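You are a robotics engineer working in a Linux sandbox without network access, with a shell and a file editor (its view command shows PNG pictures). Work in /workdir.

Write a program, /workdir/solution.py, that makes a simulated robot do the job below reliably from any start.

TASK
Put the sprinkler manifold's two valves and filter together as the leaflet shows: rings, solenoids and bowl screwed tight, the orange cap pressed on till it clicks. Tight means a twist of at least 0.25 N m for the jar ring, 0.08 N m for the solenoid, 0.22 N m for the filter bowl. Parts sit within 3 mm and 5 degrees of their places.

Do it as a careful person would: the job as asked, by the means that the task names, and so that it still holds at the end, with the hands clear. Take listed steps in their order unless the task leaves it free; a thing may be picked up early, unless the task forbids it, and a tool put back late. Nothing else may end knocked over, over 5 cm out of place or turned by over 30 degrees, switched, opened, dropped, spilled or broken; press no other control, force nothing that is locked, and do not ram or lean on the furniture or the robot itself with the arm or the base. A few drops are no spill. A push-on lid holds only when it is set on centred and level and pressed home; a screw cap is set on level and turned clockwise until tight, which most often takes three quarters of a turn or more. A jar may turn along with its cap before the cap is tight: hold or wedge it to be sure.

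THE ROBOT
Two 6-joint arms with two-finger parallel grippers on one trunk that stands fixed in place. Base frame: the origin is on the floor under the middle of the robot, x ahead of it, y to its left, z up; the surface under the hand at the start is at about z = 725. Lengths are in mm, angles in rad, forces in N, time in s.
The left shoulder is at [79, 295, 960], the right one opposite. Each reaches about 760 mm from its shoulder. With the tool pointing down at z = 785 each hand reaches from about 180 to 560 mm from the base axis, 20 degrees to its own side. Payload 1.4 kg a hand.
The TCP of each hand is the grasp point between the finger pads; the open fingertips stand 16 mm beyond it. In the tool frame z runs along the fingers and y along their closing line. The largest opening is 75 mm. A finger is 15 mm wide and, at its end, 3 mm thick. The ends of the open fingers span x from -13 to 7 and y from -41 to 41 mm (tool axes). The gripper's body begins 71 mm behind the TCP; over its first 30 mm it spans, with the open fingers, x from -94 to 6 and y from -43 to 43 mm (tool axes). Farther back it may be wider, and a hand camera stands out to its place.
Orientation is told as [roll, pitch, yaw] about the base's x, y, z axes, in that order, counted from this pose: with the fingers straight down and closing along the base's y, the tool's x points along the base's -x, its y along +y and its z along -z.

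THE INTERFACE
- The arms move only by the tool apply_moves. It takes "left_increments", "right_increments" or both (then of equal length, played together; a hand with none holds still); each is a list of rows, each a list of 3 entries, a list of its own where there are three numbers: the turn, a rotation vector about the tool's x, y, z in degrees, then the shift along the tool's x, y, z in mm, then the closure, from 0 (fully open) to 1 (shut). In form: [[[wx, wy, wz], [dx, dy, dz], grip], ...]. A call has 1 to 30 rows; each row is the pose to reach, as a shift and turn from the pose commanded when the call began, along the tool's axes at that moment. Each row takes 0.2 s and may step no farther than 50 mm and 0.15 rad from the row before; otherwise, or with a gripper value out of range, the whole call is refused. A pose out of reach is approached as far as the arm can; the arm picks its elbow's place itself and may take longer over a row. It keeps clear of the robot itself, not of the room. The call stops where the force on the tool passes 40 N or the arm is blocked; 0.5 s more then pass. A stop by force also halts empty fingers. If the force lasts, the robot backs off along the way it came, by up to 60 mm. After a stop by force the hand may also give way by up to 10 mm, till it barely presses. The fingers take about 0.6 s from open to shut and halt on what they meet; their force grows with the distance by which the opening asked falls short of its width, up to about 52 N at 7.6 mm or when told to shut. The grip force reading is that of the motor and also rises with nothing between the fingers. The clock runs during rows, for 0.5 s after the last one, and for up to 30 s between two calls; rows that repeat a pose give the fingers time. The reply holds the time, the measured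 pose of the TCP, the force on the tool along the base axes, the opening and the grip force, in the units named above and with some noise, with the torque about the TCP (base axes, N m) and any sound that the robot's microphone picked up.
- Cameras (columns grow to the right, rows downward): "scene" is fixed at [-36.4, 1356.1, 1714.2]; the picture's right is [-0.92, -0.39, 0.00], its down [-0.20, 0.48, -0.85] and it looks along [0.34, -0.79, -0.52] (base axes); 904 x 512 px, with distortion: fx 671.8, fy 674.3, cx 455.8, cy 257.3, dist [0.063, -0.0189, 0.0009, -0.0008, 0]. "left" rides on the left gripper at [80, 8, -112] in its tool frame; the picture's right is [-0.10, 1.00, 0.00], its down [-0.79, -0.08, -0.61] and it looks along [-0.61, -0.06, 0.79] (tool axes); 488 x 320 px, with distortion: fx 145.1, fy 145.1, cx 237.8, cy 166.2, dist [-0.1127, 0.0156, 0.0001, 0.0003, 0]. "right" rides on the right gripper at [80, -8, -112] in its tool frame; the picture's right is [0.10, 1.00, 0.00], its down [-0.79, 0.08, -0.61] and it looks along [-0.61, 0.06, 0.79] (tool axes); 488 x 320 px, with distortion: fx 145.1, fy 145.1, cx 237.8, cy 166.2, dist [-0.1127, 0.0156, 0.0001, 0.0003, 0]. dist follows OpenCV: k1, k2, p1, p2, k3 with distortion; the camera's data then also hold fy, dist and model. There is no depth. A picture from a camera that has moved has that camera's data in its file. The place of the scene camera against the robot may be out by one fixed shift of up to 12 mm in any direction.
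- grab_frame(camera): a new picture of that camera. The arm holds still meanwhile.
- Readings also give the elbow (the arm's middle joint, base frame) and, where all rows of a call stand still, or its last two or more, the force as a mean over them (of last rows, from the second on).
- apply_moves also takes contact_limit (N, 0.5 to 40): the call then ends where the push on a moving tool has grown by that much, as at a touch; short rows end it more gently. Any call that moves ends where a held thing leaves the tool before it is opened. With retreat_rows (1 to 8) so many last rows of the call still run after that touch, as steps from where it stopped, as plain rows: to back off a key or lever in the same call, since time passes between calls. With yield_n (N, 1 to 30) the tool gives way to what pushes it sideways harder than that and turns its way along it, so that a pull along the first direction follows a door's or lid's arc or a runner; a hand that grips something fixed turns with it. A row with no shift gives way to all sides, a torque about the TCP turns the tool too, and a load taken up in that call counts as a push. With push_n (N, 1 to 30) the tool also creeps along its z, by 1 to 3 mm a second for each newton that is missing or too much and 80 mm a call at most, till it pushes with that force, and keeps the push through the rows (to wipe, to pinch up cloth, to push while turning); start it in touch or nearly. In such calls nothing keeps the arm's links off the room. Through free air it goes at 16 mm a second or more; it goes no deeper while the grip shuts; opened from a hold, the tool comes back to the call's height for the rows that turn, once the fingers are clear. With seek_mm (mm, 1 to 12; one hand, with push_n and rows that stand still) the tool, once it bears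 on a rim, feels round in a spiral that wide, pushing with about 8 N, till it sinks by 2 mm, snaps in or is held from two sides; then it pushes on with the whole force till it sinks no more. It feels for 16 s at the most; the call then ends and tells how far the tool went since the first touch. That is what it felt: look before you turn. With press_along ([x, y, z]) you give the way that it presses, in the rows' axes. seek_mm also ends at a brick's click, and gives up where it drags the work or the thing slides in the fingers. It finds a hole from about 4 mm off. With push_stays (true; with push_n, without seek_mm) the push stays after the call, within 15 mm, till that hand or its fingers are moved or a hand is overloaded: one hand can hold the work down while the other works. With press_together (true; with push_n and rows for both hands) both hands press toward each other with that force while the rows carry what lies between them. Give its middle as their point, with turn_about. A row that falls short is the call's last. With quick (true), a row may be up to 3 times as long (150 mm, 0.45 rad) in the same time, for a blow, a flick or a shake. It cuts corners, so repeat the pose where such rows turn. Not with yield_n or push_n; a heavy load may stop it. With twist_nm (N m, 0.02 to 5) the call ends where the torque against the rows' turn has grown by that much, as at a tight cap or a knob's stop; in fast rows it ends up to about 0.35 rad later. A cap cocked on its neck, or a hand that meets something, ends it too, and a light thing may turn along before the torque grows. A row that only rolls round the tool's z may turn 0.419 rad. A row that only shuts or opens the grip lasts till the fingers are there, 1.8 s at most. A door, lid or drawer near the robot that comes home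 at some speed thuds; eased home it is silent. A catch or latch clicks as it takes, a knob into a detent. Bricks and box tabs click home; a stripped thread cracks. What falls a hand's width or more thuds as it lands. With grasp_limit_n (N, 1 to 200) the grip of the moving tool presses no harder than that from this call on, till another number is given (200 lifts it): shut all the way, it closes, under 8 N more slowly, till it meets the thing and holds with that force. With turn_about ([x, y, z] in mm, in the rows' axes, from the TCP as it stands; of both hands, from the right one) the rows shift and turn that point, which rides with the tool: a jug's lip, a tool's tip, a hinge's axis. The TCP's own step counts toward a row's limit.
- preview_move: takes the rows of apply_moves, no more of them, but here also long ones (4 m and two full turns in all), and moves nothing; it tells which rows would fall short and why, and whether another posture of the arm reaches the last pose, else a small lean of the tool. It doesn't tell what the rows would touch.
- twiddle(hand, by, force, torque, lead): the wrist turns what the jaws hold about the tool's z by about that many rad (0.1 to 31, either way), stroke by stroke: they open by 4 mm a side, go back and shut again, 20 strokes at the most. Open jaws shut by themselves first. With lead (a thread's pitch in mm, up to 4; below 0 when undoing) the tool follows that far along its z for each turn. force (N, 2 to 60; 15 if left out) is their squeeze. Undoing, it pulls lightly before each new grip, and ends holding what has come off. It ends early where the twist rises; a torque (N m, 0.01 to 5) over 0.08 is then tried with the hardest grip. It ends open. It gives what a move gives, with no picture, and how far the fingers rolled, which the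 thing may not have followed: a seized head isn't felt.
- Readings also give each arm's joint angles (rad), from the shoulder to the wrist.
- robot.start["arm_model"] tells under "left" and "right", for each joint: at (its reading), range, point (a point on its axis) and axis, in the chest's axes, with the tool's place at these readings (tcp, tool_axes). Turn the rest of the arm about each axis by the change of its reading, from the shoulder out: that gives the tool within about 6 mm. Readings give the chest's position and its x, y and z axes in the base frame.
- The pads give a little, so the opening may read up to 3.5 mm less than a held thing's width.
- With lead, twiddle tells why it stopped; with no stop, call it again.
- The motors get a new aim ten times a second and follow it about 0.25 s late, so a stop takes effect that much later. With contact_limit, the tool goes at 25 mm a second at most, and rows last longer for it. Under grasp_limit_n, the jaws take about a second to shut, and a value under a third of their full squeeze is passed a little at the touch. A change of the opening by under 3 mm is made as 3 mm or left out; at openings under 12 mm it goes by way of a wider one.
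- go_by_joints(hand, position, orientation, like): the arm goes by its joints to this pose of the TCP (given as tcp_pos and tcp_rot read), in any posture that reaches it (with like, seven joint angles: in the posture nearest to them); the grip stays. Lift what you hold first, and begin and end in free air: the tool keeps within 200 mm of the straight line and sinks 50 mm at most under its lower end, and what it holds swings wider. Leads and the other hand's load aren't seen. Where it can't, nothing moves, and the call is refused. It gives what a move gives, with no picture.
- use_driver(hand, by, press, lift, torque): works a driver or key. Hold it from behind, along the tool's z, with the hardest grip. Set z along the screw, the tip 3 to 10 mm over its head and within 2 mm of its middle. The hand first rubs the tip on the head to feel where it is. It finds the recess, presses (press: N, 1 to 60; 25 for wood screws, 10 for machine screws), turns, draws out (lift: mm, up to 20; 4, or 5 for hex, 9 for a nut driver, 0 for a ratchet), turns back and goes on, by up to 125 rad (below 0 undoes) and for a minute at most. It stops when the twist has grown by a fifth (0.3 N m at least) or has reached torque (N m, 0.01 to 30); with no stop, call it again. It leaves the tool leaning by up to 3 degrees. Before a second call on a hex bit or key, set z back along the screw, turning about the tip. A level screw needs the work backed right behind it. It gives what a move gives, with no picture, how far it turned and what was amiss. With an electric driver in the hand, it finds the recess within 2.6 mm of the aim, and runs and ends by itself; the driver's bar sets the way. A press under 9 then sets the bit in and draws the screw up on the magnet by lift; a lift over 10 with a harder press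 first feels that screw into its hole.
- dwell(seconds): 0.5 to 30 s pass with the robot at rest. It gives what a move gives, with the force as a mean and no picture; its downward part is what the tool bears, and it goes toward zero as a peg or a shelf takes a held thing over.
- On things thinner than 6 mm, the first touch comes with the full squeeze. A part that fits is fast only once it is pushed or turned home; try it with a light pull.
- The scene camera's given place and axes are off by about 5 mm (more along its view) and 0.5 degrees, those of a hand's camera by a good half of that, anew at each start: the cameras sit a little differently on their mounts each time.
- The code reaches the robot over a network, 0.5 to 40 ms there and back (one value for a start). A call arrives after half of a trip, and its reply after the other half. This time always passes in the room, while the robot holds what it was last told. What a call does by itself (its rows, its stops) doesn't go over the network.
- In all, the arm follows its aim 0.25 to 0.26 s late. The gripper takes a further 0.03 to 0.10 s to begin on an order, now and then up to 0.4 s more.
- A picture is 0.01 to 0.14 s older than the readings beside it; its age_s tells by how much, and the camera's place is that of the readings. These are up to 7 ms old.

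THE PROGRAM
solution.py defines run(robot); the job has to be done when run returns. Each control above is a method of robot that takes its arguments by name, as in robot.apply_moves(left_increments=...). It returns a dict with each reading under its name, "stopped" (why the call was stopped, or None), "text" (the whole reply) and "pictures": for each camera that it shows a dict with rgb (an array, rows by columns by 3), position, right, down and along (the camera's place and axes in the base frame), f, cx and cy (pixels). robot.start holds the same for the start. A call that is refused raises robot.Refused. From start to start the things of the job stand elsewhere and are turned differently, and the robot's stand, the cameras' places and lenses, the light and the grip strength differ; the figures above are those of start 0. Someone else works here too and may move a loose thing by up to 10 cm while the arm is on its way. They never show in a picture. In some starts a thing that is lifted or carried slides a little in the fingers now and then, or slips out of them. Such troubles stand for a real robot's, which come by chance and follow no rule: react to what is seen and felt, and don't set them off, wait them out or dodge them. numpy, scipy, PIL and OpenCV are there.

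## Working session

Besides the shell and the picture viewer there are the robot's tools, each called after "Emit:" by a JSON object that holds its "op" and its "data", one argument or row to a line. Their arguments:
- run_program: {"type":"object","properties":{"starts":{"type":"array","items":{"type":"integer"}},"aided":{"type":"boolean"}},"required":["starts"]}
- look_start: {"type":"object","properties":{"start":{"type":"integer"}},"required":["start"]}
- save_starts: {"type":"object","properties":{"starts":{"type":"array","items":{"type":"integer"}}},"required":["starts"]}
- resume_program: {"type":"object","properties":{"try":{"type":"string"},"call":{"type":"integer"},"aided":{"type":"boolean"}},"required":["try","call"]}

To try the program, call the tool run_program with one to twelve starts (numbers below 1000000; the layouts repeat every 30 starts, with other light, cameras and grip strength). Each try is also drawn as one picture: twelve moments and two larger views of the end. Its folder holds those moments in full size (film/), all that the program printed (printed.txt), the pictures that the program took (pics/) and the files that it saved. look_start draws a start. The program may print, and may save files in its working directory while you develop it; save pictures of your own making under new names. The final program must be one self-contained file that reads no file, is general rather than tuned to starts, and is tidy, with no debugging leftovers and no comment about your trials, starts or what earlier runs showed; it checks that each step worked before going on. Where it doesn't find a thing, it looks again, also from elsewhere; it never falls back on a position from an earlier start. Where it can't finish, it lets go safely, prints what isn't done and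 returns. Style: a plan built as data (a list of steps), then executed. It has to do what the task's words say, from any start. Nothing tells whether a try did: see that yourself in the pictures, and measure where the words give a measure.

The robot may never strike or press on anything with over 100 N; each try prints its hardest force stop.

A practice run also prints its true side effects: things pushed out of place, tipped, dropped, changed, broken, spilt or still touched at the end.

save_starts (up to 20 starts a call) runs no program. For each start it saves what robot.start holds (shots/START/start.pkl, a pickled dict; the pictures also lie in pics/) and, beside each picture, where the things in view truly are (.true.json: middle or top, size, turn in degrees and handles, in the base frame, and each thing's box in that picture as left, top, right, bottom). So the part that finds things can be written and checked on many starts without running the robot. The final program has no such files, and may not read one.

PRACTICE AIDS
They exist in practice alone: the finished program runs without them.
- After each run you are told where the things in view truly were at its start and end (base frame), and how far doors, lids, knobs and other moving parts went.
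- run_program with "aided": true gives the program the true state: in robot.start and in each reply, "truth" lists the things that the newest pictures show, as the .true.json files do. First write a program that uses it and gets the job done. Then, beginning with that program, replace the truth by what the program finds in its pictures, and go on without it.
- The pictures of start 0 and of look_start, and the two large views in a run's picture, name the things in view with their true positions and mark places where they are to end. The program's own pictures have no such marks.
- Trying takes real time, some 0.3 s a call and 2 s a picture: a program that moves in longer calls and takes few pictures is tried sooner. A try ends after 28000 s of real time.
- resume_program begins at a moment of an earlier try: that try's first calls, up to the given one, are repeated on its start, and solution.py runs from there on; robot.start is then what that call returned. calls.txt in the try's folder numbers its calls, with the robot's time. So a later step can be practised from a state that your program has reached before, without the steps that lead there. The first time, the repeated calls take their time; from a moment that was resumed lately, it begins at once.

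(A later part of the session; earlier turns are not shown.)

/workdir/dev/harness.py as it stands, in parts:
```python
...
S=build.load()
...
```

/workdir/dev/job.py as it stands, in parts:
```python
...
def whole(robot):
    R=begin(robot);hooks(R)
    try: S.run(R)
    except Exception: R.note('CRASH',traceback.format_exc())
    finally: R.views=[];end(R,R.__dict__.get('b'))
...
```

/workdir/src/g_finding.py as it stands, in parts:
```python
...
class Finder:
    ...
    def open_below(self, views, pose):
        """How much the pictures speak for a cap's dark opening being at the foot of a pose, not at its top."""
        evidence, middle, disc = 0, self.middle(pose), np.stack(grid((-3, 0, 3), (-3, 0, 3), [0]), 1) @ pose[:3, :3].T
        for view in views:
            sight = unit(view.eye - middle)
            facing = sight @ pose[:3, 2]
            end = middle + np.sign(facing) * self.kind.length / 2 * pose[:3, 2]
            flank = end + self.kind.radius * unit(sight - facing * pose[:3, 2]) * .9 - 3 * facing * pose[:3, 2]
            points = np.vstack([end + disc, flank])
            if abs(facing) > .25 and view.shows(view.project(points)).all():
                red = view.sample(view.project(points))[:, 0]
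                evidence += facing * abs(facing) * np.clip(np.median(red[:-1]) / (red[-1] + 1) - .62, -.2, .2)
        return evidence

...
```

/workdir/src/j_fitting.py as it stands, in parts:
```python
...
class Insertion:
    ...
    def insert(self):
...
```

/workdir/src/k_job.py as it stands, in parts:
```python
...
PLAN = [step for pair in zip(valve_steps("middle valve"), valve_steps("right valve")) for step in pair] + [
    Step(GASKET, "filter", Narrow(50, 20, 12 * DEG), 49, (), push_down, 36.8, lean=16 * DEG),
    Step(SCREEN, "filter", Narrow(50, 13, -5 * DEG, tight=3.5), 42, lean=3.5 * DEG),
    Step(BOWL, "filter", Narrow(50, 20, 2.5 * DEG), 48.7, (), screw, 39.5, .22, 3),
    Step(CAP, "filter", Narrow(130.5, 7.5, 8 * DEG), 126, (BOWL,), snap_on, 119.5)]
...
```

```bash
cd /workdir; sed -i 's/(red\[-1\] + 1) - .62, -.2, .2)/(red[-1] + 1) - .67, -.2, .2)/' src/g_finding.py; cat > solution.py <<'EOF'
import sys; sys.path.insert(0,'/workdir/dev')
import job
def run(robot):
    job.S.PLAN[:]=[job.S.PLAN[13]]
    job.whole(robot)
EOF
cat src/k_job.py; cat src/j_fitting.py
```

```text
# ---------------------------------------------------------------- the job

def valve_steps(port):
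    return [Step(DIAPHRAGM, port, Narrow(50, 21, -4 * DEG, 8), 35.3),
            Step(SPRING, port, Narrow(61.3, 5, 10 * DEG), 55, (DIAPHRAGM,)),
            Step(BONNET, port, Narrow(50, 21, -4 * DEG), 46.3),
            Step(RING, port, Narrow(74.6, 16.5, 5 * DEG, 15), 48, (BONNET,), screw, 39.5, .25, 3),
            Step(PLUNGER, port, Narrow(81.5, 4, hidden=True), 77.2, (BONNET,)),
            Step(SOLENOID, port, Narrow(107.2, 4), 88.3, (BONNET, PLUNGER), screw, 83.5, .08, 1.5)]


PLAN = [step for pair in zip(valve_steps("middle valve"), valve_steps("right valve")) for step in pair] + [
    Step(GASKET, "filter", Narrow(50, 20, 12 * DEG), 49, (), push_down, 36.8, lean=16 * DEG),
    Step(SCREEN, "filter", Narrow(50, 13, -5 * DEG, tight=3.5), 42, lean=3.5 * DEG),
    Step(BOWL, "filter", Narrow(50, 20, 2.5 * DEG), 48.7, (), screw, 39.5, .22, 3),
    Step(CAP, "filter", Narrow(130.5, 7.5, 8 * DEG), 126, (BOWL,), snap_on, 119.5)]


def examine(bench, step, part):
    """Measure a part in its pictures; tell whether it is there."""
    finder = Finder(bench, part.kind, [Evidence(view, bench, (part,)) for view in part.views], (part,))
    finds = finder.around(part.pose)
    near = part.kind is step.kind and step.misfit(bench, part.pose)[0] < 30
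    for height in np.arange(step.home or step.rest, step.rest + 4, 3) if near else ():
        find = finder.judge(step.pose(bench, height), spread(2.5 * DEG, (.8, .8, 1.5)))
        if find.quality > -.2:
            # In its place a part shows little of its colours, so its outline has to speak for it.
            find.quality = max(find.quality, find.share - (.25 if part.seated else .38))
        finds.append(find)
    best = max(finds, key=lambda find: find.worth)
    found(bench, part, best, part.views, "examine", finds, step)  #dbg
    if part.handled and not near:
        best = replace(best, quality=best.quality + .1, share=best.share + .04)
    if best.likely:
        part.pose = best.pose
    return best.likely


def locate(bench, step):
    """The part for a step, seen from close by. If it isn't where it was, it is sought near there
    and then all over the bench."""
    refuted, surveys = [], 0
    while len(refuted) < 12:
        loose = [part for part in bench.parts if part.kind is step.kind and not part.port]
        if bench.missing(step.kind) and surveys < (1 if loose else 4):
            search_bench(bench, refuted if surveys % 2 else ())
            bench.goodwill = min(bench.goodwill + .04 * bool(bench.missing(step.kind)), .12)
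            surveys += 1
            continue
        if not loose:
            break
        part = min(loose, key=lambda part: min(step.misfit(bench, part.pose)[0], 35))
        if part.views and examine(bench, step, part) and step.is_placed(bench, part):
            return part
        part.views = bench.look_closely(part.middle)
        if examine(bench, step, part):
            return part
        bench.parts.remove(part)
        refuted.append(part)
        bench.goodwill = min(bench.goodwill + .04, .12)
        if len(refuted) % 3:
            take_stock(bench, part.views, [step.kind], refuted)
    raise Missing(f"the {step.kind.name} is not to be found")


def put_in(bench, step, leg):
    """Set the held part in its place and let go of it; it keeps pictures of the result."""
    arm, part, insertion = leg.arm, leg.arm.part, Insertion(bench, step, leg.arm, leg.put)
    insertion.approach()
    if part.kind.soft:
        insertion.hook()
    elif step.narrow.hidden:
        insertion.feel()
    else:
        insertion.insert()
    if step.fasten is screw:
        for watcher in insertion.arms[1:]:
            bench.park(watcher)
        arm.through(arc(arm.aim, insertion.point, 0, 30 * DEG))
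    elif step.fasten is snap_on:
        press(arm, insertion.point, range(5, 31, 5))
    let_go(arm)
    part.seated = True
    bench.loosen(.4)
    withdraw(bench, arm)
    part.views = [bench.look(each) for each in (insertion.arms[:1] if step.fasten is screw else insertion.arms)]


def bring(bench, step, part):
    """Carry a part to its place, or as far toward it as one grip allows."""
    leg = step.plan_leg(bench, part)
    if leg is None:
        return dislodge(bench, step, part)
    origin = part.pose
    take(bench, part, leg)
    try:
        put_in(bench, step, leg) if leg.last else set_down(bench, leg)
    except Trouble as trouble:
        note("put back", trouble)  #dbg
        leg.arm.mishaps.append(leg.arm.readings)
        if leg.arm.part:
            with suppress(Trouble):
                leg.arm.straight(clear_of(bench, leg.arm, leg.arm.pose, [leg.arm["opening"]], 6, Z), 5)
            bench.park(bench.other(leg.arm))
            set_down(bench, replace(leg, put=leg.take, target=origin))
        raise trouble


def dislodge(bench, step, part):
    """Do something about a part that cannot be taken as it lies."""
    if part.kind.soft and norm(part.middle - carry(bench.board, GASKET_STAND)) < 15:
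        return unseat(bench, part)
    if part.kind.soft and step.misfit(bench, part.pose)[0] < 8:
        return push_down(bench, step, part)
    bench.parts.sort(key=lambda other: other is part)
    choices = [(part, Grips(end_grips(part.kind)))] if part.kind.length < 35 else []
    for thing, grips in chain(choices, ((other, Grips.of(other.kind)) for other in in_the_way(bench, part))):
        if thing is not part:
            thing.views = bench.look_closely(thing.middle)
        leg = (thing is part or examine(bench, step, thing)) and plan_aside(bench, thing, grips)
        if leg:
            take(bench, thing, leg)
            return set_down(bench, leg)
    raise Missed(f"no way to take the {part.kind.name}")


def free_hands(bench):
    """Put down what is still held, open the fingers and draw the hands back from whatever they are at."""
    for arm in bench.arms:
        with suppress(Trouble):
            if arm.part:
                pose = arm.pose @ arm.hold
                floor = bench.on_top(carry(pose, part_balls(arm.part.kind)[:, :3]))[:, 2].max()
                arm.straight(moved(arm.aim, (lowered(arm.part.kind, pose, floor) - pose)[:3, 3]), 8, contact_limit=12)
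        with suppress(Trouble):
            if arm.part:
                let_go(arm)
            elif arm.closure > 1 - (arm["opening"] - 2) / FULL_OPENING:
                arm.set_opening(open_width(arm["opening"] / 2 + 1))
            if bench.room(arm, arm.readings[None], bench.obstacles())[0] < 8 or arm.reply["stopped"]:
                withdraw(bench, arm)


def carry_out(bench, step):
    """Look at the part and make the next move with it, again and again, till the step is seen to be done."""
    idle, misses, lowest, last, bench.goodwill = 0, 0, np.inf, None, 0.
    for number in range(20):
        part = None
        try:
            part = locate(bench, step)
            height = step.misfit(bench, part.pose)[2]
            note("STEP", part.kind.name, step.port, np.array(step.misfit(bench, part.pose)) * [1, 57.3, 1], idle)  #dbg
            if step.is_done(bench, part):
                part.pose, part.port, part.views = step.pose(bench, step.home or step.rest), step.port, []
                for arm in bench.arms:
                    arm.mishaps = arm.mishaps if not number else []
                return
            idle, lowest = (idle + 1, lowest) if height > lowest - 1 else (0, height)
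            if step.fasten and step.is_placed(bench, part) and (idle < 2 or height < step.rest - 2.5):
                part.views = []
                step.fasten(bench, step, part)
            else:
                idle, lowest = 0, np.inf
                bring(bench, step, part)
        except Missing:
            raise
        except Exception as trouble:
            print(f"{step.kind.name}, {step.port}: {trouble}")
            troubled(bench, step, trouble)  #dbg
            last = trouble
            recover(bench, trouble, part)
            if isinstance(trouble, Blocked):
                raise
            misses += isinstance(trouble, Missed) and step.misfit(bench, part.pose)[0] > 30
            if misses > 2:
                # It may have been something else that was taken for the part.
                misses = 0
                bench.parts.remove(part)
    raise Trouble(last or f"the {step.kind.name} does not stay in its place")


def recover(bench, trouble, part):
    """After a mishap, anything may have been moved."""
    bench.loosen(1.5)
    if isinstance(trouble, Slipped) and part:
        part.pose = frame(EYE, bench.on_top(part.middle[None])[0])
    for each in bench.parts:
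        each.views = []
    for arm in bench.arms:
        arm.mishaps.append(arm.readings)
    free_hands(bench)


def reopen(bench, step):
    """Where a part does not go in, the step before it at that port is checked again."""
    earlier = [other for other in PLAN[:PLAN.index(step)] if other.port == step.port][-1:]
    for part in bench.parts:
        if earlier and part.port == step.port and part.kind is earlier[0].kind:
            part.port = None
    return earlier


def run(robot):
    bench, steps, setbacks = Bench(robot), list(PLAN), 0
    try:
        search_bench(bench)
        while steps:
            try:
                carry_out(bench, steps[0])
                steps.pop(0)
            except Blocked:
                setbacks += 1
                if setbacks > 6:
                    raise
                steps[:0] = reopen(bench, steps[0])
    except Exception as trouble:
        print(f"Given up: {trouble}. Not done:", "; ".join(f"{step.kind.name} ({step.port})" for step in steps))
    free_hands(bench)
    for arm in bench.arms:
        with suppress(Trouble):
            bench.park(arm)
    if not steps:
        print("The valves and the filter are put together.")
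# ---------------------------------------------------------------- fitting

@dataclass(frozen=True)
class Narrow:
    """Where a part has to find its way: its lip goes over a post or into a bore."""
    rim: float              # the height of the post's or bore's rim above the board
    radius: float
    slant: float = 0        # the lip comes down with its near edge low over a post, its far edge into a bore
    lip: float = 0          # the height of the lip on the part
    hidden: bool = False    # it is a hole out of sight, in the bottom of a wider bore
    tight: float = 0        # so much of the way's end takes a firm push


@dataclass(frozen=True)
class Step:
    """Heights are those of the part's foot above the board."""
    kind: Kind
    port: str
    narrow: Narrow
    rest: float             # where it comes to rest
    guides: tuple = ()      # the kinds of parts that it is aimed at, if not the port itself
    fasten: object = None   # how it is then screwed or pressed on
    home: float = None      # and where that leaves it
    torque: float = None    # N m
    pitch: float = None
    lean: float = 8 * DEG   # at most, as it rests

    def pose(self, bench, height):
        return bench.manifold @ shift(*PORTS[self.port], height)

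    def top(self, bench):
        """The height of whatever stands on the port."""
        return max([self.narrow.rim] + [self.misfit(bench, part.pose)[2] + part.kind.length
                                        for part in bench.parts if part.port == self.port])

    def plan_leg(self, bench, part):
        rim, slant = self.narrow.rim, self.narrow.slant
        if self.kind.soft:
            return plan_leg(bench, part, self.pose(bench, rim + 3), slants=(slant / 2, slant))
        return plan_leg(bench, part, self.pose(bench, self.rest), sweep=3 if self.torque else 0,
                        slants=(0, slant)[:1 + bool(slant)], rise=self.top(bench) + 11 - self.rest)

    def misfit(self, bench, pose):
        """How far a part is off the port's axis, how it leans and how high it is."""
        local = inverse(self.pose(bench, 0)) @ pose
        middle = carry(local, self.kind.shape.middle) - self.kind.shape.middle
        return norm(middle[:2]), angle_between(local[:3, 2], Z), middle[2]

    def is_placed(self, bench, part):
        offset, lean, height = self.misfit(bench, part.pose)
        return offset < 3.5 and lean < self.lean and height < self.rest + 3.5

    def is_done(self, bench, part):
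        _, lean, height = self.misfit(bench, part.pose)
        fast = not self.fasten or lean < 5 * DEG and height < self.home + 2 + part.tight and (part.tight or not self.torque)
        return self.is_placed(bench, part) and fast


def sight(bench, step, arms, doubtful=False):
    """Measure the held part against its guides in the same pictures, so the cameras' errors cancel."""
    views = [bench.look(arm) for arm in arms]
    parts = [p for p in bench.parts if p.port == step.port and p.kind in step.guides]
    guides = [p.body for p in parts] or placed(bench.manifold, [MOUTHS[step.port]])
    others = [body for body in bench.all_but(*parts) if parts or norm(body[1][:3, 3] - guides[0][1][:3, 3]) > 1]
    others.append((arms[0].part.body[0], arms[0].pose @ arms[0].hold))
    centre = step.pose(bench, step.narrow.rim)[:3, 3]
    for view in views:
        doubt = spread(1e-4, (.9, .9, .2), along(unit(centre - view.eye))[:3, :3])
        motion, _, share = fit_bodies([view], guides, others, centre, doubt, (3,), above=centre[2] - 40)
        note("guide", untwist(motion, centre)[3:], share)  #dbg
        view.pose, view.hands = inverse(motion) @ view.pose, placed(inverse(motion), view.hands)
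    check_hold(bench, arms[0], views, doubtful or step.kind.soft)


class Insertion:
    """Sets a held part in its place as one does by hand: it comes down slanting and a little
    short, slides on till its low edge meets the wall, and straightens as it sinks."""

    def __init__(self, bench, step, arm, near):
        self.bench, self.step, self.arm, self.arms, self.near = bench, step, arm, [arm], near
        self.narrow, self.bias, self.station = step.narrow, np.zeros(6), None
        if step.kind.soft:
            self.forward = unit(near[:3, 1] * [1, 1, 0]) * -np.sign(arm.hold[1, 3])
        else:
            self.forward = unit(np.cross(near[:3, 1], Z))
            self.forward *= np.sign(self.forward @ (near[:3, 3] - self.arm.shoulder[:3, 3]))
        self.across = np.cross(Z, self.forward)
        self.seat = step.rest + self.narrow.lip - self.narrow.rim
        self.above = step.top(bench) + 11 + self.narrow.lip - self.narrow.rim

    @property
    def point(self):
        return self.step.pose(self.bench, self.narrow.rim)[:3, 3]

    def tool(self, up, ahead=0., aside=0., slant=0., roll=0.):
        """The tool's pose with the lip's middle so far from the rim's."""
        level = self.step.pose(self.bench, self.narrow.rim - self.narrow.lip)
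        lean = twist(np.r_[roll * self.forward - slant * self.across, np.zeros(3)], self.point + up * Z)
        tool = lean @ moved(tool_for(level, self.arm.hold, self.near), up * Z)
< truncated lines 323-336 >
...row.lip * Z)[:2]
        if norm(miss) > 1:
            self.bias = self.bias + np.r_[0, 0, 0, np.clip(.6 * miss, -1.5, 1.5), 0]

    def home_in(self, station, across, height, tries=4):
        self.station = station
        self.bias = home_in(self.arm, self.tool(*station), self.point, 5 * Z, across, height, self.bias, tries)

    @property
    def lip(self):
        return carry(self.arm.pose @ self.arm.hold, self.narrow.lip * Z)

    @property
    def depth(self):
        """How far the lip is below the rim."""
        return self.point[2] - self.lip[2]

    def reachable(self, slant):
        """As much of a slant as the arm can reach."""
        slants = slant * np.linspace(1, 0, 5)
        angles = self.arm.angles_for(np.array([(self.tool(-2, 3, 0, s), self.tool(self.above, 0, 0, s)) for s in slants]))
        return slants[np.minimum(slack(angles).min(1), .04).argmax()]

    def approach(self):
        """Bring the part over whatever stands on the port, and the other hand's camera beside it."""
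        bench, step, slant = self.bench, self.step, self.reachable(max(self.narrow.slant, 0))
        bench.travel(self.arm, self.tool(self.above, slant=slant))
        self.arms += watch(bench, self.arm, step.pose(bench, step.top(bench))[:3, 3])
        sight(bench, step, self.arms)
        self.home_in((self.above - 4, 0, 0, slant), 1.2, 2, 3)

    def lower(self, goal, slant=0.):
        """Go down to a height, never far ahead of the part; where it catches, look and rock it."""
        for size in (1, 2, 0):
            before = -np.inf
            while before + 2 < self.depth < -goal - 1.5:
                before = self.depth
                self.play((max(goal - 2, -before - 9), 0, 0, slant))
                self.steer()
                state(self.bench, self.arm, self.step, "sink")  #dbg
            if self.depth > -goal - 1.5 or not size:
                return self.depth > -goal - 2
            sight(self.bench, self.step, self.arms, size > 1)
            low, rock = max(goal - 2.5, -self.depth - 6), 2.5 * DEG * size
            self.play(*[(low, (1 + size) * np.cos(a), (1 + size) * np.sin(a), self.reachable(-rock * np.cos(a)), -rock * np.sin(a))
                        for a in np.arange(7) * 72 * DEG], (low, 0, 0, slant))
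            state(self.bench, self.arm, self.step, "rocked")  #dbg

    def hover(self, ahead, aside, slant, doubtful=False):
        """Come to just above the rim, and aim."""
        up = 4 + self.narrow.radius * abs(slant)
        if self.depth < -up - 35 and not self.lower(up + 5, slant):
            raise Blocked(f"something is in the way of the {self.step.kind.name}")
        self.home_in((up + 1, ahead, aside, slant), 9, 9, 1)
        sight(self.bench, self.step, self.arms, doubtful)
        self.home_in((up, ahead, aside, slant), .5, 1.2)
        state(self.bench, self.arm, self.step, "entry")  #dbg

    def enter(self):
        """Get the lip past the rim; where it catches, circle a little."""
        _, ahead, aside, slant = self.station
        self.play(*[(-1.2, ahead, aside, slant), (-1.7, 2, aside, slant), (-3.2, 1)] * bool(slant), (-4.5,))
        self.steer()
        state(self.bench, self.arm, self.step, "enter")  #dbg
        if self.depth < 2.2:
            self.play(*[(-3.5, 3 * np.cos(a) - 1.5 * bool(slant), 3 * np.sin(a)) for a in np.arange(8) * 72 * DEG], (-4.5,))
            state(self.bench, self.arm, self.step, "circled")  #dbg
        return self.depth > min(2, -self.seat - 1)

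    def sink(self):
        """Go on down to the seat, and push a tight fit home."""
        loose = self.seat + self.narrow.tight
        if not self.lower(loose):
            return False
        self.play((loose - 1,))
        if self.narrow.tight:
            press(self.arm, self.point, (3, 6, 9, 12, 16, 20), 3 - self.seat - self.depth)
            state(self.bench, self.arm, self.step, "pushed")  #dbg
        return not self.narrow.tight or self.depth > -loose - 1

    def insert(self):
        for number, (slanted, aside) in enumerate([(1, 0), (1, 0), (0, 0), (1, 1), (1, -1)]):
            slant = self.reachable(self.narrow.slant * slanted)
            short = np.clip(self.narrow.radius / 4, 1.2, 3) if slant else .4
            self.hover(-short, aside, slant, number > 0)
            if self.enter() and self.sink():
                return
            self.arm.straight(moved(self.arm.aim, (max(self.depth, 0) + 10) * Z), 5)
        raise Blocked(f"the {self.step.kind.name} does not go in")

    def touch(self, up, place):
        """Set the lip down on a bottom of about this height with a light push; tell where it has got to."""
        self.play((up + 6, *self.station[1:3]), (up + 6, *place))
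        self.home_in((up + 2.5, *place), .7, 9, 2)
        angles = self.arm.angles_for(twist(self.bias, self.point) @ self.tool(up - 2, *place))
        if not self.arm.follow([angles, angles + self.arm.give(angles, self.point, -5 * Z)], 2):
            raise Trouble("the hand was stopped")
        state(self.bench, self.arm, self.step, f"touch {place}")  #dbg
        return np.array([self.forward, self.across, Z]) @ (self.lip - self.point)

    def feel(self):
        """Find a hidden hole by touch: first feel how deep the bottom is beside it, then try
        the likeliest place that is left, again and again, till the part sinks deeper than that."""
        self.hover(0, 0, 0)
        places = np.stack(grid(np.arange(-5, 5.1, .5), np.arange(-3, 3.1, .5)), 1)
        touches = [self.touch(0, (0, 3.2))]
        for _ in range(14):
            bottom = min(max(touch[2] for touch in touches), 2.5)
            odds = np.exp(-norm((places - (-.5, 0)) / (3, 1.8)) ** 2)
            for *place, up in touches:
                near = .9 * np.exp(-(norm(places - place) / 1.4) ** 4)
                odds *= near + .02 if up < bottom - 2.5 else 1 - near
            touches.append(self.touch(bottom, places[odds.argmax()]))
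            if touches[-1][2] < min(bottom, 1) - 2.5:
                return
        raise Blocked(f"the {self.step.kind.name} does not go in")

    def hook(self):
        """A ring that is held by its wall is hooked over the post, drawn against it and levelled."""
        slant = self.reachable(self.narrow.slant)
        self.hover(-2, 0, slant)
        self.play((2, -2, 0, slant), (2, 2, 0, slant))
        for _ in range(2):
            sight(self.bench, self.step, self.arms)
            miss = (self.arm.pose @ self.arm.hold)[:3, 3] - self.point
            ahead, aside = miss @ self.forward, miss @ self.across
            state(self.bench, self.arm, self.step, "hooked")  #dbg
            if ahead > -.9 and abs(aside) < .6:
                break
            self.play(self.station + (0, .9 * max(-ahead - .3, 0), -.9 * aside, 0, 0))
        self.play((-2, *self.station[1:3], min(slant, 4 * DEG)))
        state(self.bench, self.arm, self.step, "levelled")  #dbg


def press(arm, point, forces, travel=np.inf):
    """Push straight down on a point, harder and harder, till there is a snap or the hand has gone
    so far. The command runs ahead by what the joints give, so the hand keeps its place and its angle."""
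    aim, start, bias = arm.aim, arm.pose, np.zeros(6)
    for force in forces:
        angles = arm.angles_for(twist(bias, point) @ aim)
        arm.follow([angles + arm.give(angles, point, -force * Z)], 3)
        drift = untwist(arm.pose @ inverse(start), point)
        note("press", force, drift[3:], sounds(arm))  #dbg
        if "snap" in arm.reply["text"] or -drift[5] > travel or arm.reply["stopped"]:
            break
        bias = bias - drift * [.5, .5, .5, .75, .75, 0]
    arm.follow([arm.angles_for(aim)], 6)


def snap_on(bench, step, part):
    """Press on the middle of a cap with the shut fingers' lower corner."""
    point, choices, obstacles = carry(part.pose, part.kind.length * Z), [], bench.obstacles()
    for arm in bench.arms:
        offset = point - arm.shoulder[:3, 3]
        swing, tilt = grid(np.arange(-45, 46, 15) * DEG, np.arange(15, 71, 5) * DEG)
        tools = tool_pose(point, np.arctan2(offset[1], offset[0]) + swing, tilt) @ shift(*-CORNERS[0])
        angles = arm.angles_for(moved(tools, 8 * Z))
        costs = reach_cost(angles) + 2 * tilt + abs(swing) + 10 / np.clip(bench.room(arm, angles, obstacles, 0), .1, 7)
        costs = np.where(slack(angles) > .15, costs, np.inf)
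        choices.append((costs.min(), arm, tools[costs.argmin()]))
    cost, arm, tool = min(choices, key=lambda choice: choice[0])
    if cost > 10:
        raise Trouble(f"no way to press on the {part.kind.name}")
    come_near(bench, arm, tool, 0)
    bench.look(arm)
    bias = home_in(arm, moved(tool, 4 * Z), point, 5 * Z, 1, 1.2)
    arm.straight(twist(bias, point) @ moved(tool, -1.5 * Z), 3)
    press(arm, point, range(5, 36, 5))
    withdraw(bench, arm)


def push_down(bench, step, part):
    """Push a ring down its post with the open fingertips, one on its high side and one on its low."""
    rim, width = step.pose(bench, step.narrow.rim)[:3, 3], 2 * step.narrow.radius + 4.5
    stance = Stance(bench, Grips(pinches(part.kind)), step.pose(bench, step.narrow.rim - 2.4), bench.obstacles(part))
    stance.costs += 3 * abs(stance.rolled[:, :3, 0] @ unit(part.axis * [1, 1, 0]))
    _, leg = stance.best(1)
    if leg is None:
        raise Trouble(f"no way to press on the {part.kind.name}")
    above = max(part.middle[2] + part.kind.length / 2 + width / 2 * norm(part.axis[:2]) - rim[2], 0)
    arm, rotation, point = leg.arm, frame(leg.take[:3, :3]), rim + above * Z
    tool = moved(rotation, point - min(carry(rotation, CORNERS[:2]), key=lambda corner: corner[2]))
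    come_near(bench, arm, moved(tool, 3 * Z), width)
    error = arm["opening"] - width
    if abs(error) > .7:
        arm.set_opening(width + 8)
        arm.set_opening(width - error)
    bench.look(arm)
    bias = home_in(arm, moved(tool, 8 * Z), rim, 5 * Z, 9, 9, tries=1)
    bench.look(arm)
    bias = home_in(arm, moved(tool, 3 * Z), rim, 5 * Z, .5, 1.2, bias)
    arm.straight(twist(bias, rim) @ moved(tool, -2 * Z), 2)
    press(arm, point, (1, 2, 3, 4, 5.5, 7, 9, 11, 14, 17, 20, 24, 28), above + 14)
    arm.straight(moved(tool, 4 * Z), 6)
    withdraw(bench, arm)


def best_stroke(bench, part, pose):
    """The grip and the angle for the strokes that screw a part down to a pose."""
    stance, choices = Stance(bench, Grips.of(part.kind), pose, bench.obstacles(part)), []
    for costs, arm in zip(stance.costs, bench.arms):
        # A camera close behind a neighbour sees too little.
        eyes = (stance.rolled @ stance.grips.tools[:, None] @ arm.mount)[..., :3, 3]
        costs += (50 - gaps(bench.fixture(part), eyes, 0, 50)) / 5
    for sweep in (13, 11, 9, 7, 5, 3):
        cost, leg = stance.best(sweep)
        choices.append((cost + 25 / sweep, leg, sweep * 10 * DEG))
    _, leg, span = min(choices, key=lambda choice: choice[0])
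    if leg is None:
        raise Trouble(f"no way to turn the {part.kind.name}")
    return leg, span


def arc(tool, centre, start, end, step=.14):
    """Poses of the tool on its way clockwise round an upright axis."""
    angles = np.linspace(start, end, int(abs(end - start) / step) + 2)[1:]
    return twist(np.outer(-angles, np.eye(6)[2]), centre) @ tool


def gauge(bench, step, arm, part):
    """Look at a part on its thread: how high it is, and how far the last stroke has dragged the work."""
    height, expected = step.misfit(bench, part.pose)[2], inverse(arm.pose) @ part.pose
    bench.loosen(1)
    view, part.pose = bench.look(arm), step.pose(bench, height)
    dragged = (part.pose - arm.pose @ expected)[:3, 3] * (1 - Z)
    if not view.trusted or norm(dragged) > 7:
        raise Trouble(f"the {part.kind.name} is not seen where it was let go of")
    refit(bench, part, [view], spread(1 * DEG, (.8, .8, 1.5)))
    found(bench, part, None, [view], "screw")  #dbg
    offset, _, height = step.misfit(bench, part.pose)
    if offset > 3.5:
        raise Trouble(f"the {part.kind.name} is off its thread")
    part.pose = step.pose(bench, height)
    return height, dragged


def stroke(arm, part, leg, tools, torque):
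    """Grip, turn and let go; tell how far the hand turned and whether the twist stopped it."""
    arm.squeeze(part.kind.squeeze)
    if abs(arm["opening"] - 2 * leg.radius + 1.5) > 4:
        raise Trouble(f"the fingers missed the {part.kind.name}")
    start = arm.pose
    free = arm.through(tools, twist_nm=torque)
    stalled, turned = "torque" in (arm.reply["stopped"] or ""), -rotvec((arm.pose @ inverse(start))[:3, :3])[2]
    note("turn", turned / DEG, arm["opening"], arm["gripper_force"], "STALL" * stalled, [s for s in sounds(arm) if "torque" not in s])  #dbg
    if free:
        arm.through([arm.pose])
    arm.set_opening(open_width(leg.radius))
    return turned, stalled


def screw(bench, step, part):
    """Turn a part clockwise, stroke by stroke, till it is down and the twist stops the hand at once.
    The strokes begin so as to make up for the arm's lag, and end so as not to drag the board along."""
    leg, span = best_stroke(bench, part, step.pose(bench, step.home))
    arm, grip = leg.arm, inverse(leg.target) @ leg.take
    part.pose = step.pose(bench, step.misfit(bench, part.pose)[2])
    note("stroke", arm.hand, span / DEG, angle_between(leg.take[:3, 2], -Z) / DEG)  #dbg
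    come_near(bench, arm, part.pose @ grip, open_width(leg.radius))
    bench.look(arm)
    arm.straight(part.pose @ grip, 7)
    torque, stalls, idle, lag, lead = 1.1 * step.torque, 0, 0., np.zeros(3), np.zeros(3)
    for number in range(int(2 * np.pi * ((step.rest - step.home) / step.pitch + 5) / span)):
        height, dragged = gauge(bench, step, arm, part)
        idle += span * (height < step.home + 1.5)
        if height < step.home + 3:
            # Fingers that slip on a part that is down have turned it harder than was asked.
            part.tight = stalls >= 2 or idle > 2 * np.pi * (2.5 / step.pitch + 2)
        elif stalls >= 2:
            torque, stalls = 1.5 * torque, 0
        if part.tight or torque > 3 * step.torque:
            break
        tool, centre = part.pose @ grip, part.pose[:3, 3]
        if number:
            lag, lead = (lag + arm.lag(centre) * (1 - Z)) / 2, np.clip(lead - .7 * dragged, -5, 5)
        note("drag", dragged[:2], "lag", lag[:2], "lead", lead[:2], "h", height)  #dbg
        tools = arc(moved(tool, -1.5 * Z), centre, 0, span, .14 if height > step.home + 1.6 else .08)
        turned, stalled = stroke(arm, part, leg, moved(tools, np.linspace(lag, lead, len(tools) + 1)[1:]), torque)
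        stalls = stalls + 1 if stalled and turned < 15 * DEG else 0
        part.pose = step.pose(bench, max(height - step.pitch * turned / (2 * np.pi), step.home - 1))
        arm.through(moved(np.array([*arc(part.pose @ grip, centre, turned, 0), part.pose @ grip]), lag))
    withdraw(bench, arm)
```

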